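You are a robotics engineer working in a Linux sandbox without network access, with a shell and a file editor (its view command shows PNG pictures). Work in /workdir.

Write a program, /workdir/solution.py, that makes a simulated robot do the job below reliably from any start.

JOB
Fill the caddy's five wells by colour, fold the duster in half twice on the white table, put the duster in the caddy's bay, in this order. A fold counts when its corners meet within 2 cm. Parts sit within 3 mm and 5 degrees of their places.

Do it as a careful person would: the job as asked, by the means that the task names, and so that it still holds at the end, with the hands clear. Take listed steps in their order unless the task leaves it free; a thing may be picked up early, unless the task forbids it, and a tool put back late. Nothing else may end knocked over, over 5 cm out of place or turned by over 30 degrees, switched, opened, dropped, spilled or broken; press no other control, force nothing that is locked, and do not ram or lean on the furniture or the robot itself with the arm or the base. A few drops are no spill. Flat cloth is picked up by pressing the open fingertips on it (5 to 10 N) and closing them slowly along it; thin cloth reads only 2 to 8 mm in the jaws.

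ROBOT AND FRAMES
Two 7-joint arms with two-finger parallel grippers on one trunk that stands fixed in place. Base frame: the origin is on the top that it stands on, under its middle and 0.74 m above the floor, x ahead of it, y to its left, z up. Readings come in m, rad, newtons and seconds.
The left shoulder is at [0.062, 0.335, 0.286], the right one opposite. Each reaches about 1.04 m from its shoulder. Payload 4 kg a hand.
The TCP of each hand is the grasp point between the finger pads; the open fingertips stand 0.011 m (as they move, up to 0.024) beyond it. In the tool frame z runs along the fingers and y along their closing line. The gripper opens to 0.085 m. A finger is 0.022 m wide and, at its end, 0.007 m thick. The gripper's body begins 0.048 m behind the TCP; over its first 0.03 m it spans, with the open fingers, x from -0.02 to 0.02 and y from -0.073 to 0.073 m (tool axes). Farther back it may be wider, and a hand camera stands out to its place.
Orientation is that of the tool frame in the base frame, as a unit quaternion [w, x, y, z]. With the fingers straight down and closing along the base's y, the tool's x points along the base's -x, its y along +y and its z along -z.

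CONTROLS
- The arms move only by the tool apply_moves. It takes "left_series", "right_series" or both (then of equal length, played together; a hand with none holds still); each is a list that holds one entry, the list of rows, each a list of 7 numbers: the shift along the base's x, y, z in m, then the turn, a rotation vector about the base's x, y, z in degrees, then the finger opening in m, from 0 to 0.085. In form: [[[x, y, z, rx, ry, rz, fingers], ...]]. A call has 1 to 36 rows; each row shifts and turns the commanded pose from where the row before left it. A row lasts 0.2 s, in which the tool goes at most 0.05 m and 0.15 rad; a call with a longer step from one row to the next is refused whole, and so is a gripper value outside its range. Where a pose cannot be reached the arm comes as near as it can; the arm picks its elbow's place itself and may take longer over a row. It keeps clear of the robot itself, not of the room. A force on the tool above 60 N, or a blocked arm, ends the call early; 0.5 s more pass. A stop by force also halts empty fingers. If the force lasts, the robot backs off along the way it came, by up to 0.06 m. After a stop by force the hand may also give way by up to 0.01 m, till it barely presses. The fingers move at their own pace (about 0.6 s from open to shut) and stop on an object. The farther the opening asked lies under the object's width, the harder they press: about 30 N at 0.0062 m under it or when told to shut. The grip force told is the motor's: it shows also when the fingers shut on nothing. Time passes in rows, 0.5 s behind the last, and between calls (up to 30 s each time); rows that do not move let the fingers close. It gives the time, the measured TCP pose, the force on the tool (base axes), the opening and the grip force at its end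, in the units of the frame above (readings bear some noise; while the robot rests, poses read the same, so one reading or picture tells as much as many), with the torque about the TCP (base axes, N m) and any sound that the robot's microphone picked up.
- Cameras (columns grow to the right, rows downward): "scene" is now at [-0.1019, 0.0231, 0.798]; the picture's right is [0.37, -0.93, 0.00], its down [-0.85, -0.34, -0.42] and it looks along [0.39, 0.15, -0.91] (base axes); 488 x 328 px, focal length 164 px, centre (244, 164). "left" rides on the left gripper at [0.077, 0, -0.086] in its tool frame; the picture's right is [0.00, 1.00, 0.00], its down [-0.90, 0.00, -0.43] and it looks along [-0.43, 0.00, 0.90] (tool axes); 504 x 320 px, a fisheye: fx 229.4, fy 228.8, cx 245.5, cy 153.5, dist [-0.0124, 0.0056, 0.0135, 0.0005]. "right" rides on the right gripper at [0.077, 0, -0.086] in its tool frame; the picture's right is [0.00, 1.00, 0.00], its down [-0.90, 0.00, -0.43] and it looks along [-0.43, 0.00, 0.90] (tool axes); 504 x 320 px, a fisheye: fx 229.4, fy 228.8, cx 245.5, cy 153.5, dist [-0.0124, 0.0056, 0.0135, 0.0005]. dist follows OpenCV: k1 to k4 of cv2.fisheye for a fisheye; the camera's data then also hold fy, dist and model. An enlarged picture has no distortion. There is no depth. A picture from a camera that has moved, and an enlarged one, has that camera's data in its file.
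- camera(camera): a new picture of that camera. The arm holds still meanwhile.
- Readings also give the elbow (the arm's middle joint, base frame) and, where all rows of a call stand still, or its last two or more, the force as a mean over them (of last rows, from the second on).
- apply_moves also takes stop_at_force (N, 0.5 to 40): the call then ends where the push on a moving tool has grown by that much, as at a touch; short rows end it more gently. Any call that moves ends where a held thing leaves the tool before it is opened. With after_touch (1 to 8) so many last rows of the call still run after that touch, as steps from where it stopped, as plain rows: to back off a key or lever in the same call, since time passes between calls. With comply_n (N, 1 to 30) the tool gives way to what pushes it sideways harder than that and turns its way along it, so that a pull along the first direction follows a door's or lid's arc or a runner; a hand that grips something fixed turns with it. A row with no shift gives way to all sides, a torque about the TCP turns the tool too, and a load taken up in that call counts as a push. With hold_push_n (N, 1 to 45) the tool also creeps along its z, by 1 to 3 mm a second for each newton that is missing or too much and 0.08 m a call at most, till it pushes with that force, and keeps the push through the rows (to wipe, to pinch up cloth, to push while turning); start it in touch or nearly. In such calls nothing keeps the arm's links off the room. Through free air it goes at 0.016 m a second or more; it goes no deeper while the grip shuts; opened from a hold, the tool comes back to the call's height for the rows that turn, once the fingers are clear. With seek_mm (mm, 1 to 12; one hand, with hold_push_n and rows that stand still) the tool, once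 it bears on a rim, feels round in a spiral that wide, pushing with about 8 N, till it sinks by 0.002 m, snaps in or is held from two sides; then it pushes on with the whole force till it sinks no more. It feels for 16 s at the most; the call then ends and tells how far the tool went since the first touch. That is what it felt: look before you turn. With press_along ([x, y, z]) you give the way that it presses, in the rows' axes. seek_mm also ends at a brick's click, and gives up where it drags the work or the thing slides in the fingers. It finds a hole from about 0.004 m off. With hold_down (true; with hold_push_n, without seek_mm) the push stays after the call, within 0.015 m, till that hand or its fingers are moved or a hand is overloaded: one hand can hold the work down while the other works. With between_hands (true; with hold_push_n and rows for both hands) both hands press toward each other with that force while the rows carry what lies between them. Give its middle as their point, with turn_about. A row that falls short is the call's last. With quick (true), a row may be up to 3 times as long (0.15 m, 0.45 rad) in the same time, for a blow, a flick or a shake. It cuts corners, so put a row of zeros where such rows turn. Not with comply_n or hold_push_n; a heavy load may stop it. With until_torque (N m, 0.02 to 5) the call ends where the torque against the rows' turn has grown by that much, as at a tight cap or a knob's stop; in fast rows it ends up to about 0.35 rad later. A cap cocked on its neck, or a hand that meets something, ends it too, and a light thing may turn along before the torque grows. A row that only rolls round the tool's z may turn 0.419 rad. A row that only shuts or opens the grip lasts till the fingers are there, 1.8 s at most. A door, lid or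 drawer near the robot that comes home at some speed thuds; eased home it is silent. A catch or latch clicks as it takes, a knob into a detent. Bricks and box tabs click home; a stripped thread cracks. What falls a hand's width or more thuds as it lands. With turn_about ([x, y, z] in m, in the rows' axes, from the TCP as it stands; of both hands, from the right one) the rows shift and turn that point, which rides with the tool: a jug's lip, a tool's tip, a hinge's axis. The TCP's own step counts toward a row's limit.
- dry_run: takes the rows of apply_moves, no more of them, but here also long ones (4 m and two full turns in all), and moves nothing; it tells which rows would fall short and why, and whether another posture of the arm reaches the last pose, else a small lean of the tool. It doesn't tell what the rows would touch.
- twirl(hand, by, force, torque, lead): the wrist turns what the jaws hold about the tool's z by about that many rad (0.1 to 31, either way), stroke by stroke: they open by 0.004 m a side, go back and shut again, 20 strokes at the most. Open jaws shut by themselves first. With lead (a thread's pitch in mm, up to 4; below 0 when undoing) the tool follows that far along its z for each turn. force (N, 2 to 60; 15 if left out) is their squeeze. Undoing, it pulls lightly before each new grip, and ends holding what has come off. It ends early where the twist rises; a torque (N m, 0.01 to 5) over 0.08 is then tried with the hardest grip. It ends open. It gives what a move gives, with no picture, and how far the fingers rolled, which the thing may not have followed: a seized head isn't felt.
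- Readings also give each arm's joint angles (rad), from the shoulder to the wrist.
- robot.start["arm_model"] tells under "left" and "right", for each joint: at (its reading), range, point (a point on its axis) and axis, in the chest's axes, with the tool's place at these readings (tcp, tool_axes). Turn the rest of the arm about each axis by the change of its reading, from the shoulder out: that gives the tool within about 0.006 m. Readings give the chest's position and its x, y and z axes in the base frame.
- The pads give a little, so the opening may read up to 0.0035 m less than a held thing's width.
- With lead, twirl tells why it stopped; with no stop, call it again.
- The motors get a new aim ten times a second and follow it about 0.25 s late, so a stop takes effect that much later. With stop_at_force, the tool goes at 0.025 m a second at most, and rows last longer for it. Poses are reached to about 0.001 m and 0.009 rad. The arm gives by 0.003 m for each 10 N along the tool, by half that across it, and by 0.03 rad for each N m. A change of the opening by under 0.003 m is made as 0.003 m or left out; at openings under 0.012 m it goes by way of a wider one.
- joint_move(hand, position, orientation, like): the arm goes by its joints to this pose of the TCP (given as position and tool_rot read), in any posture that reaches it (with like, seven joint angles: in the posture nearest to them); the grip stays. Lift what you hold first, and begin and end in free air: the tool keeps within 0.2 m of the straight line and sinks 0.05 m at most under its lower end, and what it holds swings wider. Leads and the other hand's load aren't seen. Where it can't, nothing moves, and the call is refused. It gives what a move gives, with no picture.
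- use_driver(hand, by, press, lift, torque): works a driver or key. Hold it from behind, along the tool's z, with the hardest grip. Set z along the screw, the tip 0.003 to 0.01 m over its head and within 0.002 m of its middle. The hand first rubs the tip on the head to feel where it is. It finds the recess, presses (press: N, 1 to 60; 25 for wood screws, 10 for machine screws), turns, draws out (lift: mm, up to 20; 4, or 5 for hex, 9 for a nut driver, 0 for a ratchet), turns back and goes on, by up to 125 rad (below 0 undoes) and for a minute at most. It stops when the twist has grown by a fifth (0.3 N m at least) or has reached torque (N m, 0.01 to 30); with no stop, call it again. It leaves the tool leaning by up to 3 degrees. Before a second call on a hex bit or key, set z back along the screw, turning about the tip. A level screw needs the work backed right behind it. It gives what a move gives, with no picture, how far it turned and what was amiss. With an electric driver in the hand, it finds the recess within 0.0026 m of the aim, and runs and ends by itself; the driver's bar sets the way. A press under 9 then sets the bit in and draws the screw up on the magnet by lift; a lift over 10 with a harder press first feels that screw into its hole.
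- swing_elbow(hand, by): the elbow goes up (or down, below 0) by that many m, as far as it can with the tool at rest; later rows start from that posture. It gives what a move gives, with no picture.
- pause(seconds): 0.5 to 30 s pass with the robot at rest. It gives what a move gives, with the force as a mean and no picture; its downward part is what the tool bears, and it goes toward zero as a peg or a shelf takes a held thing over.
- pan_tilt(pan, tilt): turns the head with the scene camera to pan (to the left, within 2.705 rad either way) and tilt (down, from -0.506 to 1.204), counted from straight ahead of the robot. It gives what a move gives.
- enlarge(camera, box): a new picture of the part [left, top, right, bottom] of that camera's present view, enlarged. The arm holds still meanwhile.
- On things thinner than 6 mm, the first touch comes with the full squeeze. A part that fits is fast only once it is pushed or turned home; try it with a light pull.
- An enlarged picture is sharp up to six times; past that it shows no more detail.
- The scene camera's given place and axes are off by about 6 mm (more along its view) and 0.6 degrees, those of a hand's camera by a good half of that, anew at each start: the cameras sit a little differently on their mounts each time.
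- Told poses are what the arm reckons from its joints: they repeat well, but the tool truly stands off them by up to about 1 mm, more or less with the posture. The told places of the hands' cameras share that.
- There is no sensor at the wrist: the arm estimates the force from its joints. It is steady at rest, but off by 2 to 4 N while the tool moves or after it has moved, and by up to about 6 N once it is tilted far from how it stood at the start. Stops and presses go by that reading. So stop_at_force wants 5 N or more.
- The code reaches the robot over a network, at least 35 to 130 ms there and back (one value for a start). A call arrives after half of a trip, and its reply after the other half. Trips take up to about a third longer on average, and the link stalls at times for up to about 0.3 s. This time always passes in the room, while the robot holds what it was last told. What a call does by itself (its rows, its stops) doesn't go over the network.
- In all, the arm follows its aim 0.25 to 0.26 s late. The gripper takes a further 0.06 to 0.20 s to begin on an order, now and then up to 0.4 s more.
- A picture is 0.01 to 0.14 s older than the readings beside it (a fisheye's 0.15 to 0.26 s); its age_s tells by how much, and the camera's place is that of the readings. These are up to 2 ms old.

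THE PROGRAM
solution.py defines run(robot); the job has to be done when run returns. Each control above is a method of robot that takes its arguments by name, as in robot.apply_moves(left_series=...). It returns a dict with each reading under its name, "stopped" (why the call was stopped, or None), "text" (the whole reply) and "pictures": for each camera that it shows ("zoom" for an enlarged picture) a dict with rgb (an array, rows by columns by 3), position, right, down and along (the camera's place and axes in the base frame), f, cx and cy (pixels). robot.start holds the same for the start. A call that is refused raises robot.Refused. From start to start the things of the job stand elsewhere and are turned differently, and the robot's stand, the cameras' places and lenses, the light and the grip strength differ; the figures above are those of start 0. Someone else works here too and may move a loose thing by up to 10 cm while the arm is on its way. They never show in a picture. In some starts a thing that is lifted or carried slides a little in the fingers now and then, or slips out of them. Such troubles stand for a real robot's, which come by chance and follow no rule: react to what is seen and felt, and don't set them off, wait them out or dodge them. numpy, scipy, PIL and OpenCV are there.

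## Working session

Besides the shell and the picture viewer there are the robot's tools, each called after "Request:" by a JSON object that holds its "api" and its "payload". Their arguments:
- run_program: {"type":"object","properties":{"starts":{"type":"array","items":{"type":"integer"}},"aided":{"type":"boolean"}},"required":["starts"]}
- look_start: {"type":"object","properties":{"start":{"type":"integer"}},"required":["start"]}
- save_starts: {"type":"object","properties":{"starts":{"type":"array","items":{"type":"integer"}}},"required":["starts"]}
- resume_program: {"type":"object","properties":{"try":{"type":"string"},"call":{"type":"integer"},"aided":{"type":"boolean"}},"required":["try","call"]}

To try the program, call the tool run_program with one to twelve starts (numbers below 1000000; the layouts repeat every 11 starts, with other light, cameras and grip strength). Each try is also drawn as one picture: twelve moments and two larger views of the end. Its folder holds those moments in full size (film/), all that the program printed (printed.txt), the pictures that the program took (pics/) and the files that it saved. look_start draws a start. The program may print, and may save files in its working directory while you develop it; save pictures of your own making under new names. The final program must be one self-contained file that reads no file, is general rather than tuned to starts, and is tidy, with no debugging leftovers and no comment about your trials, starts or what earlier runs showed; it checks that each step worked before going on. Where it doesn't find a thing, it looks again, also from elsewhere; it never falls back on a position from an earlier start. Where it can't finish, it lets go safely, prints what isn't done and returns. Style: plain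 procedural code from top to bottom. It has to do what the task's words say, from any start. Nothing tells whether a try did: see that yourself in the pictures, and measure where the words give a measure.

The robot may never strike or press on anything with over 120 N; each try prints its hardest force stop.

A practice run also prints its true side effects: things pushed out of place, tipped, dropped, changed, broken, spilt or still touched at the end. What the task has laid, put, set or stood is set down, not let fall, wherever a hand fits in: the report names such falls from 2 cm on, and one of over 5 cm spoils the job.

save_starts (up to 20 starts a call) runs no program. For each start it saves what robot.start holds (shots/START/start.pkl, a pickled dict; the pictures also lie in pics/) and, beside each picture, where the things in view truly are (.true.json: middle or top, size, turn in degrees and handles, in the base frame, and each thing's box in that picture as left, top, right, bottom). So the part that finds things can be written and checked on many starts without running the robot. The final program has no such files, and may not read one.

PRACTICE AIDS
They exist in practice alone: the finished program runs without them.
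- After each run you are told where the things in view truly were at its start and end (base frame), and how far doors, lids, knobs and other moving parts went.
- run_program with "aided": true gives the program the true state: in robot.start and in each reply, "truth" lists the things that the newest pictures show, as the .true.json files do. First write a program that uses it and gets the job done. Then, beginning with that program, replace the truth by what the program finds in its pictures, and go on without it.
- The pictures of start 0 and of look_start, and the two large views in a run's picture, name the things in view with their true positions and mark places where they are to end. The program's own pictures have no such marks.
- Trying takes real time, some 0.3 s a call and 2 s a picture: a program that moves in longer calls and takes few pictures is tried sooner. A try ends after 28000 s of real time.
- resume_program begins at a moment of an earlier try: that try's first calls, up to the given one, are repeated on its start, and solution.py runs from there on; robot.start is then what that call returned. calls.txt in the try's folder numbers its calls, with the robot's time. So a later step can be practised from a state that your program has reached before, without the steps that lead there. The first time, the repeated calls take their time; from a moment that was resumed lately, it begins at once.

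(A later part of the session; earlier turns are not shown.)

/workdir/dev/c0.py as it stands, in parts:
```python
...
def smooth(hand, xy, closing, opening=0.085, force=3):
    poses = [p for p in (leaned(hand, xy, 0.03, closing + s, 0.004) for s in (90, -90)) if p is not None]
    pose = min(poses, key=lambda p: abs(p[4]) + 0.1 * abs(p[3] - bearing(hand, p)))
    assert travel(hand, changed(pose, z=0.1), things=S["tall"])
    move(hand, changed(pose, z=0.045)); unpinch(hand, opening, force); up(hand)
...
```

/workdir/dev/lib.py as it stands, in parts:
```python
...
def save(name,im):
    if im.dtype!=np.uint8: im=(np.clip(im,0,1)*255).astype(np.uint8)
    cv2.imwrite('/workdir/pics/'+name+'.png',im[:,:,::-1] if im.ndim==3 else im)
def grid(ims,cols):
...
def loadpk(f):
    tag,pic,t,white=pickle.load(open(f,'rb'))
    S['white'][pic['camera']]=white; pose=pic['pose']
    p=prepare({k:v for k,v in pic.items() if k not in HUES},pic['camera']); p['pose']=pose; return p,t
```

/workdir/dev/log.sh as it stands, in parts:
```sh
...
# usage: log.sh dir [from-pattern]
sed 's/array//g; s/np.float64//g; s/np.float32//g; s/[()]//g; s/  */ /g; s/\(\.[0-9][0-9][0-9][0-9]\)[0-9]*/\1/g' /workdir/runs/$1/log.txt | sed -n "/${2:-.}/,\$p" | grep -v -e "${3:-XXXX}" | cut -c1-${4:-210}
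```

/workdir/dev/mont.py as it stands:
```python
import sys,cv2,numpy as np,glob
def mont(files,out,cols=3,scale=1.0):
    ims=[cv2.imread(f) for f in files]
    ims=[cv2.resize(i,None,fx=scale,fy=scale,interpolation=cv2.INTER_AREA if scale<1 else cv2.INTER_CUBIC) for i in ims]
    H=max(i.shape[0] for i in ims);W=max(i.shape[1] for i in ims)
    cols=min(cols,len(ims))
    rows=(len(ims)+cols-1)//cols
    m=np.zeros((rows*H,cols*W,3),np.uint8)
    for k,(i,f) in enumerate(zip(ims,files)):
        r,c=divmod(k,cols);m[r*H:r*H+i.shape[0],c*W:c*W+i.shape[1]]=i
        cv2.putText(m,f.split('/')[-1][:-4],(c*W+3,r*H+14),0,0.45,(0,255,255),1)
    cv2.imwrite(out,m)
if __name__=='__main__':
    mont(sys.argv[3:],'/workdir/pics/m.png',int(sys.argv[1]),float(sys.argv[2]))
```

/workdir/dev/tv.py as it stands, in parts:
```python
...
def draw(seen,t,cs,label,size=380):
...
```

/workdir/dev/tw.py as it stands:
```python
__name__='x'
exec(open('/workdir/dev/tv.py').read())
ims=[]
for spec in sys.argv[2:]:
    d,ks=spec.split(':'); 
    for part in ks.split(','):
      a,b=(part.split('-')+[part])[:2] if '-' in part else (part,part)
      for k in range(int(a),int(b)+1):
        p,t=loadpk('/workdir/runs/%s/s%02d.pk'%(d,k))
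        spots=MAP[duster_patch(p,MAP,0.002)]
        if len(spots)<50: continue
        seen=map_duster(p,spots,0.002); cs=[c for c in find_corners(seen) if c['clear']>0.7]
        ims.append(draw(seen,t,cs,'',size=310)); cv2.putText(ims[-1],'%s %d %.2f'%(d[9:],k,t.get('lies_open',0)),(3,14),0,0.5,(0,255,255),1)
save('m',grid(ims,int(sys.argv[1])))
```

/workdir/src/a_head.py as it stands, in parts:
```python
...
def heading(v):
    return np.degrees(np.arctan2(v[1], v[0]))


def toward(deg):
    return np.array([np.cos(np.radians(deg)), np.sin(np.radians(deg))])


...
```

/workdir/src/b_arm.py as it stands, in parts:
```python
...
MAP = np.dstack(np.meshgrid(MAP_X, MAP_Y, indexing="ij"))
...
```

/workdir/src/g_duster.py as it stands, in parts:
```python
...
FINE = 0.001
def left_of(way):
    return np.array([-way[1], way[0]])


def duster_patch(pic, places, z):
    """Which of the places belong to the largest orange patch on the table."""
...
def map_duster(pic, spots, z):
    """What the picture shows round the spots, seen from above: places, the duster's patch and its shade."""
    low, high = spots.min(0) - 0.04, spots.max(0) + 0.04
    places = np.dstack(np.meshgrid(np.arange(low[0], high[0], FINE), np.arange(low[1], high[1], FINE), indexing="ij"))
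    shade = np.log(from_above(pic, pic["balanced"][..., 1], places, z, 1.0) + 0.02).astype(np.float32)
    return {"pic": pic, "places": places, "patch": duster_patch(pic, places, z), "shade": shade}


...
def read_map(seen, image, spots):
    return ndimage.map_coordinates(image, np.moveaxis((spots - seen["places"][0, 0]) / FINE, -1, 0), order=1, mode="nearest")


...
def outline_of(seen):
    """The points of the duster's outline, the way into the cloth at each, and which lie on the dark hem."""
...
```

View /workdir/pics/m.png

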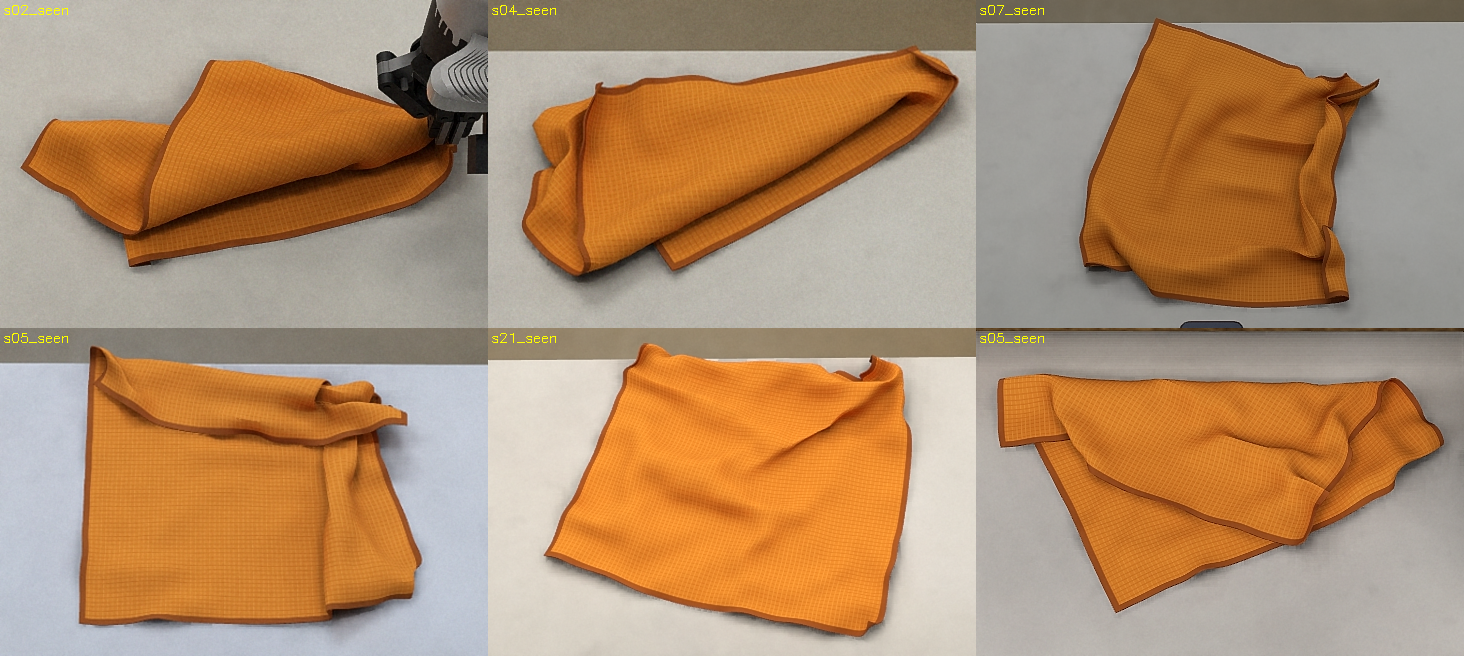

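```bash
cd /workdir; f(){ sed 's/np.float64//g; s/array//g' runs/$1/log.txt | awk -v a=$2 -v b=$3 '{n=substr($1,2)+0; if(n>=a&&n<=b)print}' | grep -v corners | cut -c1-250; }; grep -n "STOP\|DRY\|REFUSED\|NOTE" runs/065_start{2,8,10,6}/log.txt | cut -c1-260 | awk 'NR%1==0' | head -70
```

```text
runs/065_start2/log.txt:226:[549 881s] STOP apply_moves stopped in row 4 (left hand): the force on the tool passed its limit at 60 N (the readings are from after the stop) (hand on the other arm); the comma
runs/065_start2/log.txt:242:[634 1077s] STOP apply_moves stopped in row 3 (right hand): the held thing left the tool; the commanded pose is now the measured one
runs/065_start8/log.txt:179:[383 603s] NOTE ['left hand out of reach, approached as far as the arm can: row 6 (row 6: the arm would meet the other arm; short by 0.027 m and 0.0 rad)']
runs/065_start8/log.txt:201:[486 841s] NOTE ['right hand out of reach, approached as far as the arm can: row 6 (row 6: joint 4, 6 at its end (1 is at the shoulder); short by 0.023 m and 0.0 rad)']
runs/065_start8/log.txt:202:[487 844s] STOP joint_move stopped (right hand): the force on the tool passed its limit at 60 N (the readings are from after the stop); the commanded pose is now the measured on
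runs/065_start8/log.txt:206:[494 860s] NOTE ['left hand out of reach, approached as far as the arm can: row 2 (row 2: the arm would meet the other arm; short by 0.017 m and 0.0 rad)']
runs/065_start8/log.txt:207:[496 862s] NOTE ['left hand out of reach, approached as far as the arm can: row 1 (row 1: the arm would meet the other arm; short by 0.019 m and 0.0 rad)']
runs/065_start10/log.txt:106:[197 267s] NOTE ['left hand out of reach, approached as far as the arm can: row 8 (row 8: the arm would meet the other arm; short by 0.006 m and 0.0 rad)']
runs/065_start10/log.txt:109:[202 272s] NOTE ['left hand out of reach, approached as far as the arm can: row 1 (row 1: the arm would meet the other arm; short by 0.016 m and 0.0 rad)']
runs/065_start6/log.txt:35:[60 79s] STOP apply_moves stopped in row 8 (left hand): the held thing left the tool; the commanded pose is now the measured one
runs/065_start6/log.txt:215:[491 816s] NOTE ['left hand out of reach, approached as far as the arm can: row 8 (row 8: joint 6 at its end (1 is at the shoulder); short by 0.016 m and 0.0 rad)']
runs/065_start6/log.txt:221:[507 845s] NOTE ['left hand out of reach, approached as far as the arm can: row 8 (row 8: joint 6 at its end (1 is at the shoulder); short by 0.027 m and 0.0 rad)']
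runs/065_start6/log.txt:258:[621 1091s] STOP apply_moves stopped in row 3 (right hand): the held thing left the tool; the commanded pose is now the measured one
runs/065_start6/log.txt:277:[716 1290s] NOTE ['left hand out of reach, approached as far as the arm can: row 3 (row 3: joint 6 at its end (1 is at the shoulder); short by 0.004 m and 0.0 rad)']
runs/065_start6/log.txt:278:[723 1303s] REFUSED joint_move it found no way there; nothing moved
runs/065_start6/log.txt:290:[754 1374s] STOP apply_moves stopped in row 1 (right hand): the held thing left the tool; the commanded pose is now the measured one
runs/065_start6/log.txt:379:[1015 1932s] STOP apply_moves stopped in row 22 (left hand): the held thing left the tool; the commanded pose is now the measured one
runs/065_start6/log.txt:388:[1043 1990s] STOP apply_moves stopped in row 4 (left hand): the held thing left the tool; the commanded pose is now the measured one
```

```bash
cd /workdir; f(){ sed 's/np.float64//g; s/array//g' runs/$1/log.txt | awk -v a=$2 -v b=$3 '{n=substr($1,2)+0; if(n>=a&&n<=b)print}' | grep -v corners | cut -c1-260; }; f 065_start2 535 552; echo; f 065_start2 625 660; echo;  f 065_start8 470 500; echo; f 065_start8 520 545; grep -E "^ *(54[5-9]|550|64[5-9]|65[0-2]) " runs/065_start2/calls.txt | cut -c1-200; echo; f 065_start10 270 300; f 065_start10 790 830
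```

```text
[535 851s] unmoved 0 8603
[540 861s] pinched [('left', (0.0279), 0.0021), ('right', (0.0257), 0.0025)]
[544 874s] laid True [0.0021, 0.0025]
[549 881s] STOP apply_moves stopped in row 4 (left hand): the force on the tool passed its limit at 60 N (the readings are from after the stop) (hand on the other arm); the comma

[634 1077s] STOP apply_moves stopped in row 3 (right hand): the held thing left the tool; the commanded pose is now the measured one
[645 1093s] TRUE 14 seen [[412, 254, 1], [417, -59, 1], [415, -62, 8], [406, 249, 8]] 0.5 dist [8, 10, 308, 311, 313, 316]
[645 1093s] neat 1 [0.3107 0.1516 0.315  0.1543] 0.5086
[645 1093s] plan 0.2433 -30.3068 [0.5   0.866] [0.2912 0.0628] {'right': ([181.1044,  10.    ,   0.    ]), 'left': ([1.1044, 7.    , 0.    ])}
[650 1106s] unmoved 0 7168
[654 1114s] pinched [('right', (0.0264), 0.0032)]
[657 1119s] plan 0.1763 0.0 [ 0. -1.] [ 0.405 -0.025] {'right': ([181.1044,  10.    ,   0.    ])}

[473 817s] unmoved 0 20273
[486 841s] NOTE ['right hand out of reach, approached as far as the arm can: row 6 (row 6: joint 4, 6 at its end (1 is at the shoulder); short by 0.023 m and 0.0 rad)']
[487 844s] STOP joint_move stopped (right hand): the force on the tool passed its limit at 60 N (the readings are from after the stop); the commanded pose is now the measured on
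[489 844s] TRUE 12 seen [[234, 177, 1], [550, 163, 2], [547, -136, 1], [288, -93, 12]] 0.97 dist [263, 276, 299, 316, 366, 443]
[489 844s] plan 0.145 76.2887 [-0.9659  0.2588] [0.2774 0.0181] {'left': ([-181.2887,    0.    ,    0.    ]), 'right': ([-1.2887,  0.    ,  0.    ])}
[489 844s] below 2
[494 860s] NOTE ['left hand out of reach, approached as far as the arm can: row 2 (row 2: the arm would meet the other arm; short by 0.017 m and 0.0 rad)']
[496 862s] NOTE ['left hand out of reach, approached as far as the arm can: row 1 (row 1: the arm would meet the other arm; short by 0.019 m and 0.0 rad)']

[529 942s] TRUE 14 seen [[365, -173, 9], [445, 134, 1], [449, 136, 2], [347, -108, 18]] 0.5 dist [5, 68, 262, 265, 317, 320]
[529 942s] neat 1 [0.3088 0.1434 0.3237 0.1511] 0.5017
[529 942s] plan 0.0345 14.6849 [0. 1.] [0.405  0.0725] {'right': ([164.1915,  10.    ,   0.    ]), 'left': ([-15.8085,   7.    ,   0.    ])}
[535 953s] unmoved 0 11420
545 876.1 s apply_moves
546 877.5 s apply_moves
547 878.6 s pause
548 879.8 s apply_moves
549 881.3 s apply_moves
550 882.5 s apply_moves
645 1093.0 s enlarge
646 1094.6 s dry_run
647 1099.8 s apply_moves
648 1104.7 s apply_moves
649 1105.7 s apply_moves
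650 1105.8 s enlarge
651 1106.9 s apply_moves
652 1108.9 s apply_moves

[273 430s] pinched [('left', (0.0269), 0.002)]
[276 439s] stretched 0.2516 0.2867
[276 439s] plan 0.029 0.0 [1. 0.] [0.52 0.  ] {'left': ([-147.2274,   -0.3623,    0.013 ]), 'right': ([143.0222,  -0.2541,  -0.3985])}
[280 449s] laid True [0.002, 0.002]
[293 475s] TRUE 9 seen [[501, 131, 9], [547, 158, 8], [397, -85, 11], [535, -78, 19]] 0.34 dist [53, 138, 212, 237, 240, 286]
[293 475s] plan 0.0737 70.0 [ 0. -1.] [ 0.405 -0.145] {'right': ([110.,   0.,   0.])}
[297 484s] unmoved 0 9010
[799 1555s] TRUE 45 seen [[560, -125, 1], [331, -63, 18], [235, 111, 5], [468, 94, 1]] 0.45 dist [199, 209, 234, 238, 238, 402]
[799 1555s] plan 0.0975 -89.1914 [1. 0.] [0.49 0.  ] {'left': ([60.,  0.,  0.]), 'right': ([-40.,   0.,   0.])}
[809 1575s] TRUE 46 seen [[560, -125, 1], [331, -63, 18], [235, 111, 5], [468, 94, 1]] 0.45 dist [199, 209, 234, 238, 238, 402]
[809 1575s] plan 0.0975 -89.1886 [1. 0.] [0.49 0.  ] {'right': ([-40.,   0.,   0.]), 'left': ([60.,  0.,  0.])}
[814 1580s] TRUE 47 seen [[560, -125, 1], [331, -63, 18], [235, 111, 5], [468, 94, 1]] 0.45 dist [199, 209, 234, 238, 238, 402]
[814 1580s] plan 0.0802 -88.0766 [1. 0.] [0.505 0.   ] {'left': ([50.,  0.,  0.]), 'right': ([-40.,   0.,   0.])}
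[824 1598s] TRUE 48 seen [[560, -125, 1], [331, -63, 18], [235, 111, 5], [468, 94, 1]] 0.45 dist [199, 209, 234, 238, 238, 402]
[824 1598s] plan 0.0803 -88.2895 [1. 0.] [0.505 0.   ] {'left': ([50.,  0.,  0.]), 'right': ([-40.,   0.,   0.])}
```

```bash
cd /workdir; python3 dev/mont.py 3 1.0 runs/065_start2/s14_seen.png runs/065_start10/s11_seen.png runs/065_start10/s40_seen.png $(ls runs/065_start2/film/* | sed -n '5p;8p') $(ls runs/065_start8/film/* | sed -n '4p'); ls runs/065_start2/film
```

```text
00_0s.png
01_56s.png
02_138s.png
03_229s.png
04_361s.png
05_563s.png
06_866s.png
07_1076s.png
08_1331s.png
09_1644s.png
10_2252s.png
11_2509s.png
```

View /workdir/pics/m.png

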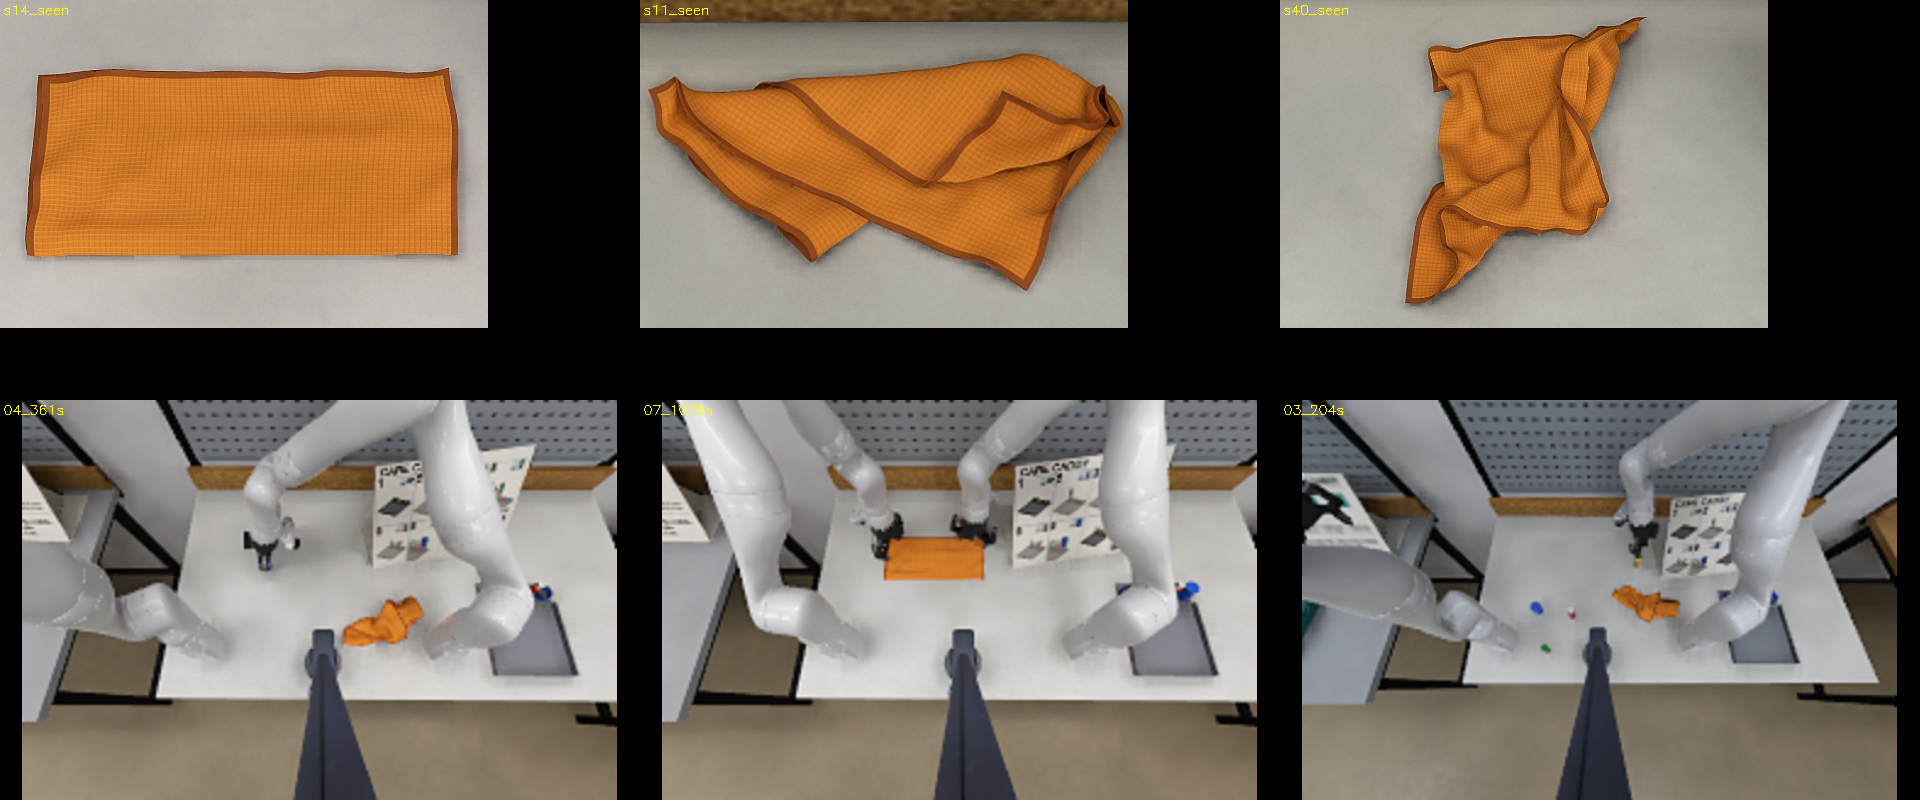

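```bash
cd /workdir; cat > dev/p1.py <<'E'
__name__='x'
exec(open('/workdir/dev/tv.py').read())
ims=[]
for d,k in [('065_start4',2),('065_start4',4),('065_start3',7),('065_start6',5),('065_start7',21),('065_start2',5),('065_start10',11),('065_start10',40),('065_start0',1),('065_start8',3)]:
    p,t=loadpk('/workdir/runs/%s/s%02d.pk'%(d,k))
    spots=MAP[duster_patch(p,MAP,0.002)]
    seen=map_duster(p,spots,0.002)
    outline,inward,hem=outline_of(seen)
    outline=ndimage.gaussian_filter1d(outline,2,axis=0,mode='wrap')
    prof=read_map(seen,seen['shade'],outline[None]+np.arange(-0.003,0.03,0.001)[:,None,None]*inward[None])
    im=np.clip((prof-np.median(prof[12:]))*0.8+0.6,0,1)
    im=np.vstack([np.tile(hem*1.0,(3,1)),im,np.zeros((3,len(hem)))])
    ims.append(cv2.resize(im,None,fx=1.5,fy=2.5))
save('m',grid(ims,1))
E
python3 dev/p1.py
```

```text
(no output)
```

View /workdir/pics/m.png

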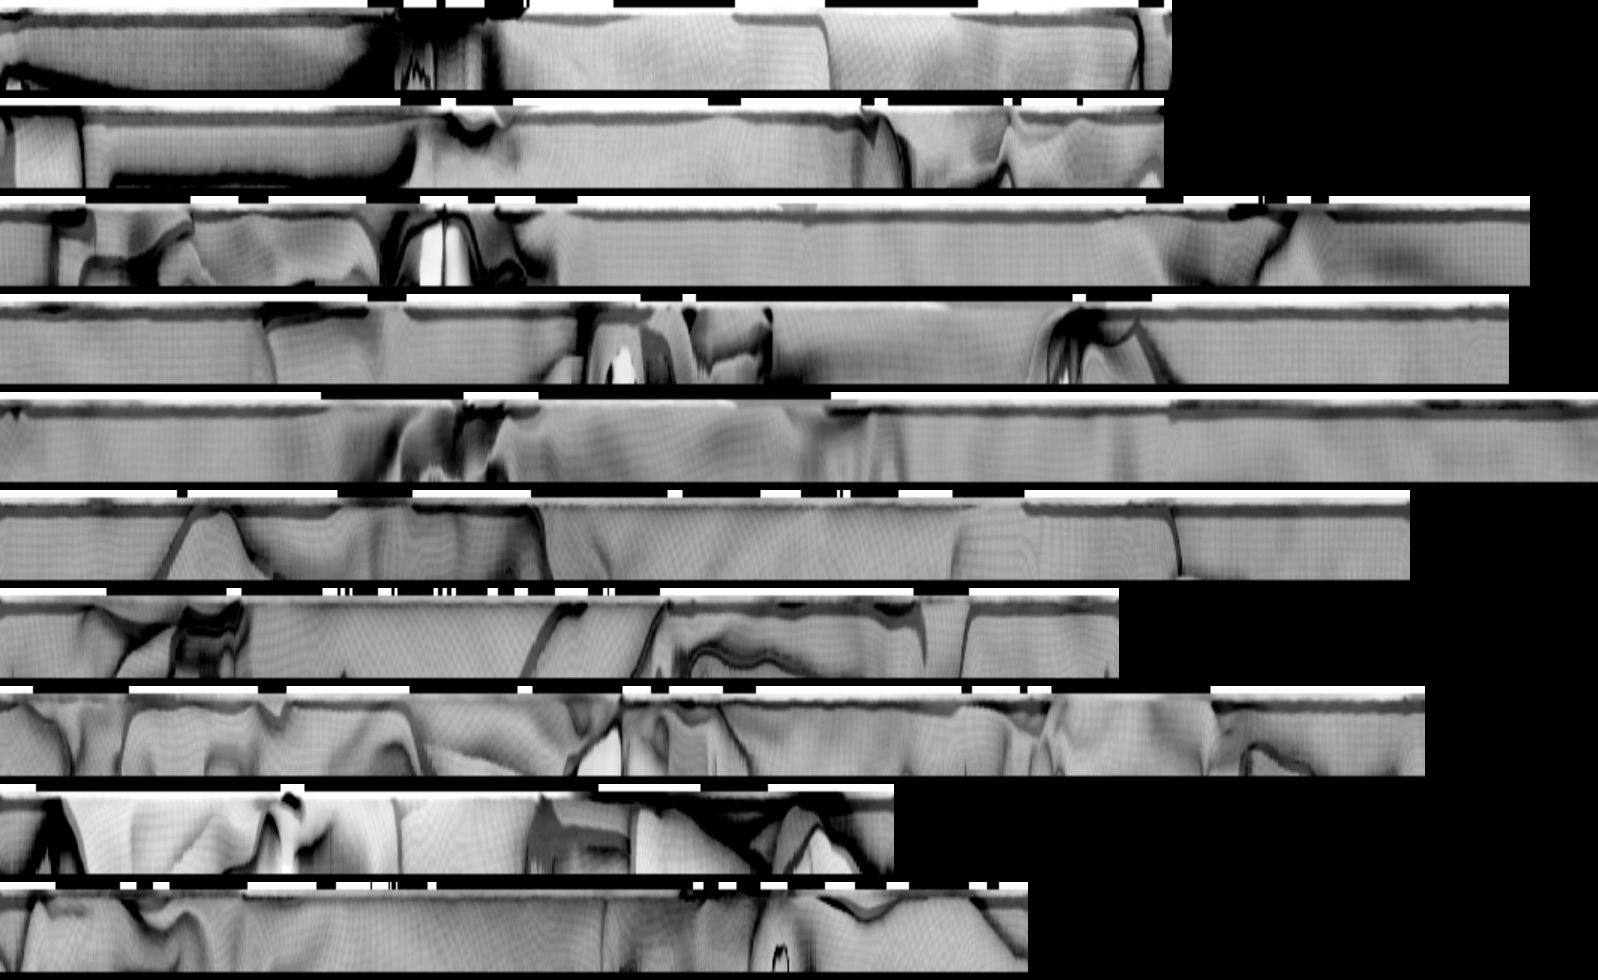

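```bash
cd /workdir; cp -r src dev/src_065; cat > dev/new_runs.py <<'E'
PACE = 0.002  # from one point of the duster's outline to the next


def hem_runs(seen):
    """The unbroken stretches of hem on the duster's outline, anticlockwise: points, ways along, and how far in it lies smooth."""
    outline = ndimage.gaussian_filter1d(outline_of(seen)[0], 2, axis=0, mode="wrap")
    length = np.append(0, np.cumsum(np.linalg.norm(np.diff(outline, axis=0), axis=1)))
    points = np.array([np.interp(np.arange(0, length[-1], PACE), length, column) for column in outline.T]).T
    ways = toward(heading((np.roll(points, -3, axis=0) - np.roll(points, 3, axis=0)).T)).T
    spots = points + np.arange(45)[:, None, None] * FINE * left_of(ways.T).T
    shade = read_map(seen, ndimage.gaussian_filter(seen["shade"], 0.6), spots)
    step = (shade[5:11] - shade[1:7] - np.abs(shade[9:15] - shade[5:11])).max(0)
    crossed = np.median(np.abs(np.roll(shade, 1, axis=1) - np.roll(shade, -1, axis=1))[8:16], axis=0) > 0.14
    bent = np.sum(np.roll(ways, 4, axis=0) * np.roll(ways, -4, axis=0), axis=1) < 0.6
    good = ndimage.median_filter(step > 0.17, 11, mode="wrap") & ~crossed & ~bent
    rough = (np.abs(shade[12:] - shade[9:-3]) > 0.16) | (read_map(seen, seen["patch"] * 1.0, spots[12:]) < 0.5)
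    free = (10 + np.where(rough.any(0), rough.argmax(0), len(rough))) * FINE
    order = np.roll(np.arange(len(good)), -np.argmin(good))
    labels, count = ndimage.label(good[order])
    runs = [order[labels == k + 1] for k in range(count)]
    return [{"points": points[run], "ways": ways[run], "free": free[run]} for run in runs if len(run) > 20]
E
cat > dev/p2.py <<'E'
__name__='x'
exec(open('/workdir/dev/tv.py').read()); exec(open('/workdir/dev/new_runs.py').read())
import random; random.seed(int(sys.argv[1]))
files=sorted(glob.glob('/workdir/runs/065_*/s*.pk')); random.shuffle(files)
ims=[]; size=370
for f in files:
    p,t=loadpk(f)
    spots=MAP[duster_patch(p,MAP,0.002)]
    if len(spots)<50 or int(f[-5:-3])>30: continue
    seen=map_duster(p,spots,0.002)
    im=draw(seen,t,[],'',size=size); mid=seen['places'][seen['patch']].mean(0)
    px=lambda q: tuple(int(round(v)) for v in ((np.asarray(q)[:2]-mid+0.22)/(0.44/size))[::-1])
    for run in hem_runs(seen):
        if len(run['points'])<35: continue
        for q,w,fr in zip(run['points'],run['ways'],run['free']):
            cv2.circle(im,px(q-0.005*left_of(w)),1,(0,0,255) if fr>0.03 else (255,0,255),-1)
        cv2.putText(im,str(len(run['points'])*2),px(run['points'][len(run['points'])//2]-0.015*left_of(run['ways'][len(run['points'])//2])),0,0.45,(0,200,255),1)
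    cv2.putText(im,f[23:-3],(3,14),0,0.5,(0,255,255),1)
    ims.append(im)
    if len(ims)==20: break
save('m',grid(ims,5))
E
python3 dev/p2.py 1
```

```text
(no output)
```

View /workdir/pics/m.png

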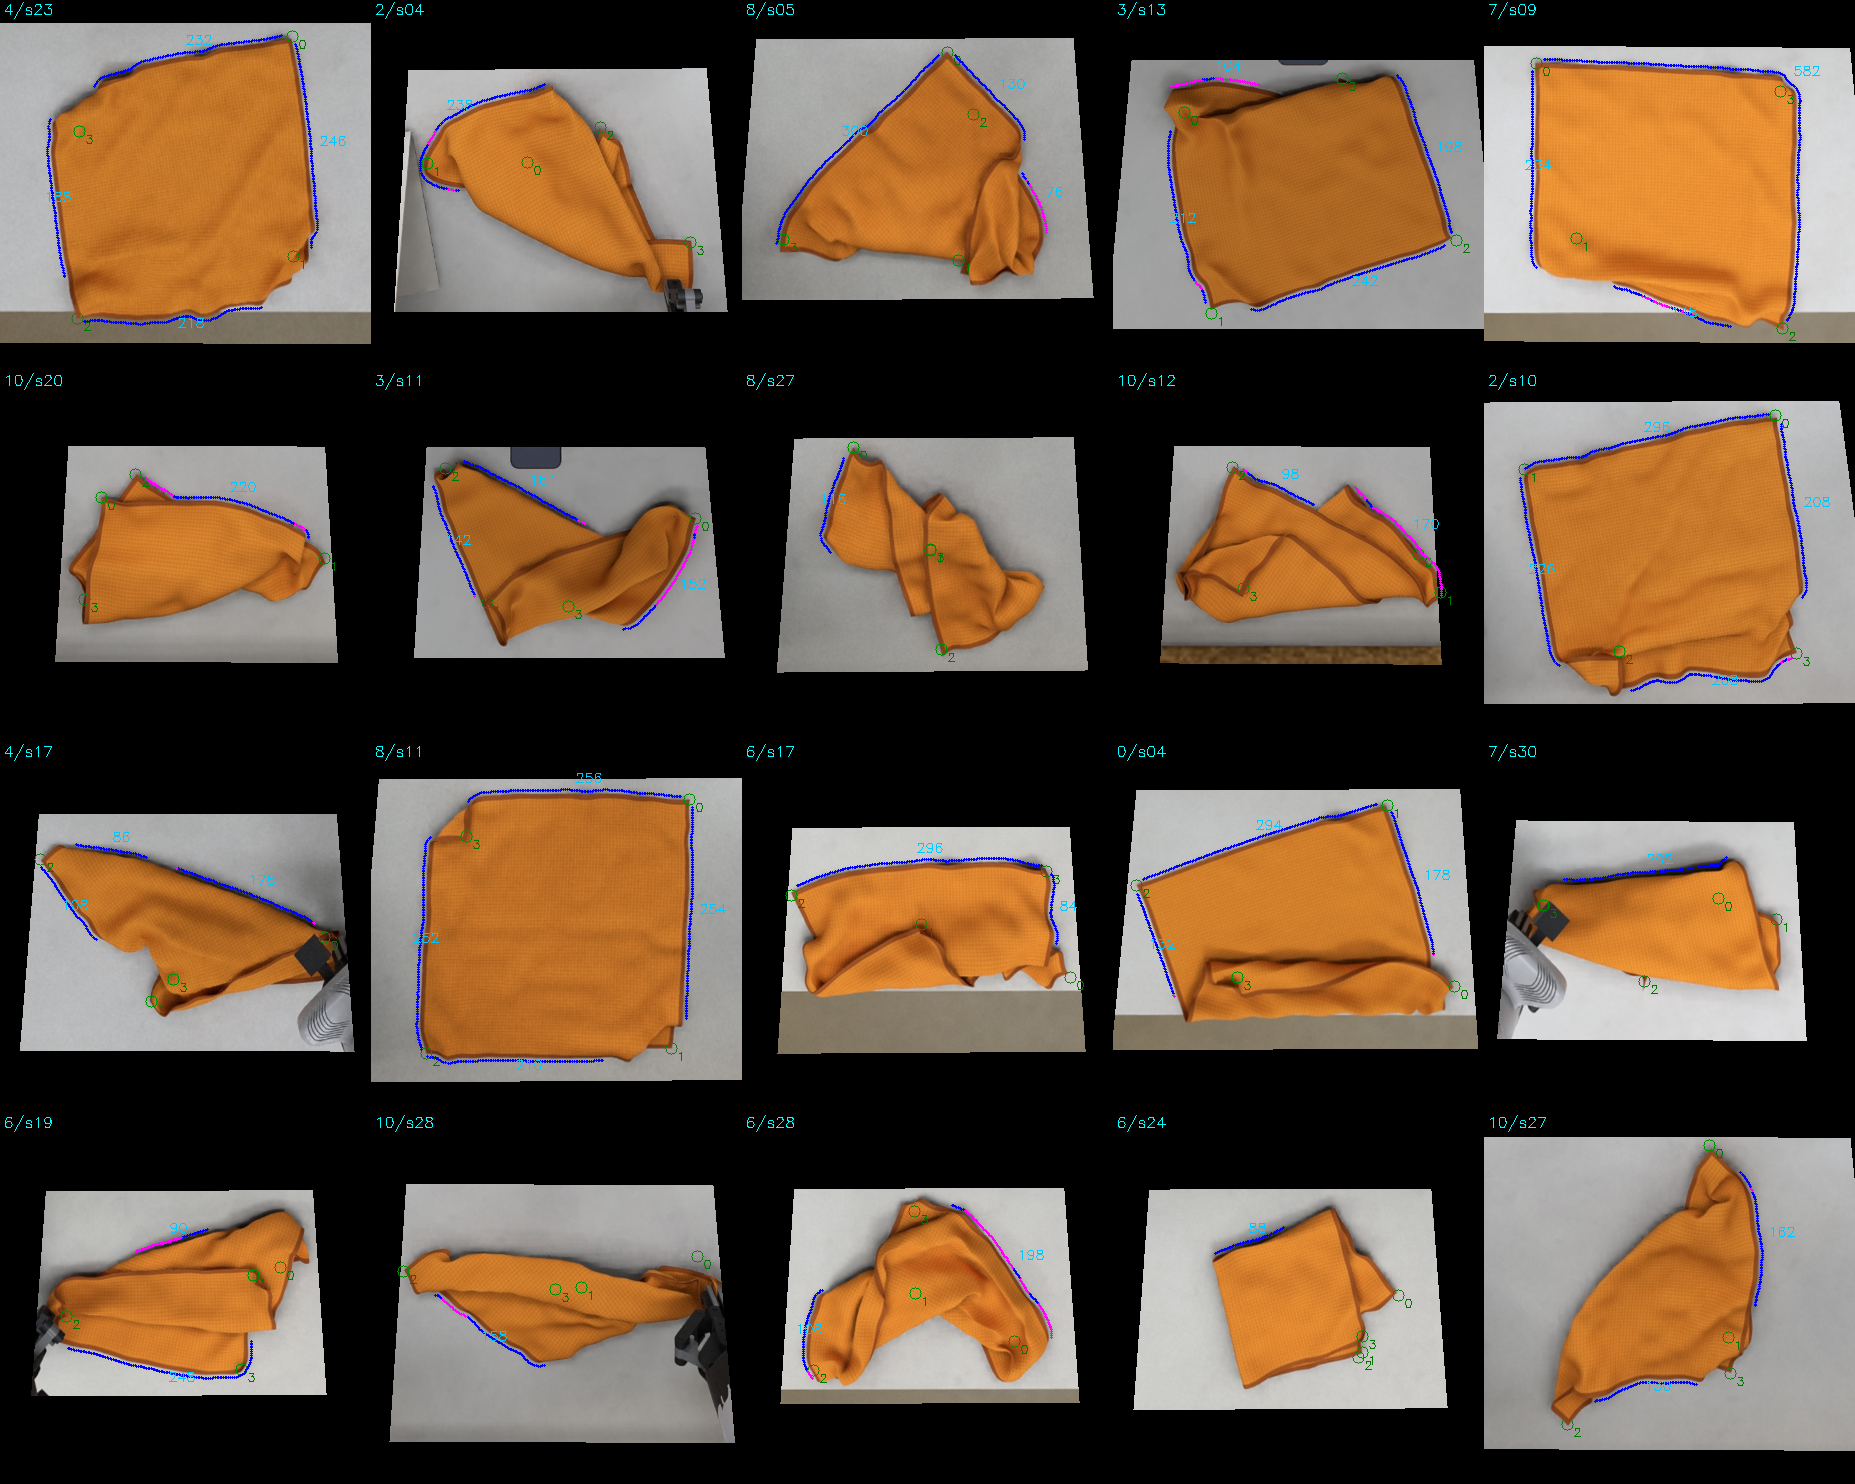

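```bash
cd /workdir; python3 dev/tw.py 6 065_start3:4-5,7-8,33-35 065_start4:52-54,19-20 065_start0:4-5 065_start2:5-7 065_start7:5-7,27-28 065_start8:5-6; for s in 3 4 0 2 7 8; do grep -B4 -E "pinched.*, 0.0\)" runs/065_start$s/log.txt | grep -E "TRUE|pinched" | sed 's/np.float64//g' | cut -c1-110 | head -8; done
```

```text
[280 409s] TRUE 4 seen [[286, 56, 1], [433, -137, 2], [266, -33, 1], [143, -127, 26]] 0.43 dist [91, 157, 197,
[288 423s] pinched [('left', (0.0257), 0.0)]
[336 518s] TRUE 7 seen [[120, -109, 6], [351, -174, 29], [442, 62, 4], [153, 121, 21]] 0.71 dist [233, 241, 25
[344 536s] pinched [('left', (0.0256), 0.0)]
[511 888s] TRUE 16 seen [[262, -98, 13], [212, -77, 1], [310, 7, 2], [243, 167, 8]] 0.45 dist [56, 116, 129, 1
[519 902s] pinched [('right', (0.026), 0.0)]
[770 1460s] TRUE 33 seen [[404, 170, 1], [118, 138, 8], [197, -155, 5], [357, -68, 4]] 0.73 dist [182, 243, 28
[781 1487s] pinched [('right', (0.0265), 0.0), ('left', (0.0268), 0.0053)]
[483 866s] TRUE 19 seen [[455, 147, 1], [320, -72, 6], [452, -239, 7], [313, -45, 1]] 0.41 dist [28, 213, 239,
[491 878s] pinched [('right', (0.0266), 0.0)]
[838 1617s] TRUE 40 seen [[302, 146, 1], [313, -147, 16], [454, -141, 20], [448, 79, 2]] 0.5 dist [141, 161, 2
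[849 1637s] pinched [('left', (0.0255), 0.0), ('right', (0.0256), 0.0024)]
[1118 2179s] TRUE 52 seen [[418, 117, 3], [437, -121, 11], [239, -203, 8], [203, 102, 1]] 0.74 dist [214, 216,
[1129 2205s] pinched [('left', (0.0257), 0.0), ('right', (0.0268), 0.0012)]
[1140 2225s] TRUE 53 seen [[413, 122, 3], [435, -121, 11], [243, -200, 3], [208, 99, 1]] 0.72 dist [206, 208, 
[1151 2247s] pinched [('left', (0.0257), 0.002), ('right', (0.0268), 0.0)]
[381 526s] TRUE 4 seen [[404, 150, 1], [188, 70, 4], [283, -228, 2], [393, -108, 22]] 0.67 dist [164, 230, 259
[392 548s] pinched [('left', (0.0254), 0.002), ('right', (0.0272), 0.0)]
[445 648s] TRUE 5 seen [[390, 13, 16], [502, -90, 1], [334, 161, 1], [490, 267, 1]] 0.52 dist [153, 159, 189, 
[456 675s] pinched [('left', (0.0277), 0.0025), ('right', (0.0259), 0.0)]
[467 700s] TRUE 6 seen [[380, 22, 13], [505, -90, 1], [336, 165, 1], [505, 262, 1]] 0.52 dist [150, 168, 195, 
[475 717s] pinched [('right', (0.0252), 0.0)]
[1219 2415s] TRUE 50 seen [[380, 205, 10], [513, -61, 11], [335, 87, 1], [484, 278, 2]] 0.47 dist [127, 127, 2
[1231 2443s] pinched [('left', (0.0267), 0.0), ('right', (0.0259), 0.0025)]
[440 614s] TRUE 5 seen [[296, 115, 5], [364, 128, 9], [224, -19, 6], [376, -102, 3]] 0.42 dist [69, 152, 173, 
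[448 628s] pinched [('left', (0.0255), 0.0)]
[456 640s] TRUE 6 seen [[296, 115, 5], [362, 127, 10], [232, -25, 6], [376, -103, 4]] 0.41 dist [67, 154, 164,
[464 656s] pinched [('left', (0.0256), 0.0)]
[639 1024s] TRUE 13 seen [[323, 84, 3], [310, 90, 6], [243, 110, 1], [243, 84, 1]] 0.29 dist [15, 26, 67, 70, 
[647 1042s] pinched [('left', (0.0276), 0.0)]
[849 1489s] TRUE 27 seen [[416, 162, 16], [116, 143, 3], [163, -129, 5], [390, -115, 1]] 0.91 dist [227, 276, 
[860 1518s] pinched [('right', (0.0253), 0.0), ('left', (0.0262), 0.0044)]
[332 498s] TRUE 5 seen [[240, 21, 1], [488, 35, 20], [314, 53, 1], [463, -173, 20]] 0.48 dist [81, 176, 209, 2
[340 513s] pinched [('left', (0.0255), 0.0)]
[720 1356s] TRUE 26 seen [[316, -123, 1], [436, -26, 1], [541, -4, 6], [438, -32, 6]] 0.26 dist [8, 107, 107, 
[728 1370s] pinched [('left', (0.0267), 0.0)]
[998 1932s] TRUE 46 seen [[400, -102, 1], [510, 108, 1], [444, 130, 1], [438, -61, 1]] 0.3 dist [56, 70, 184, 
[1009 1963s] pinched [('right', (0.0259), 0.0), ('left', (0.0256), 0.0067)]
```

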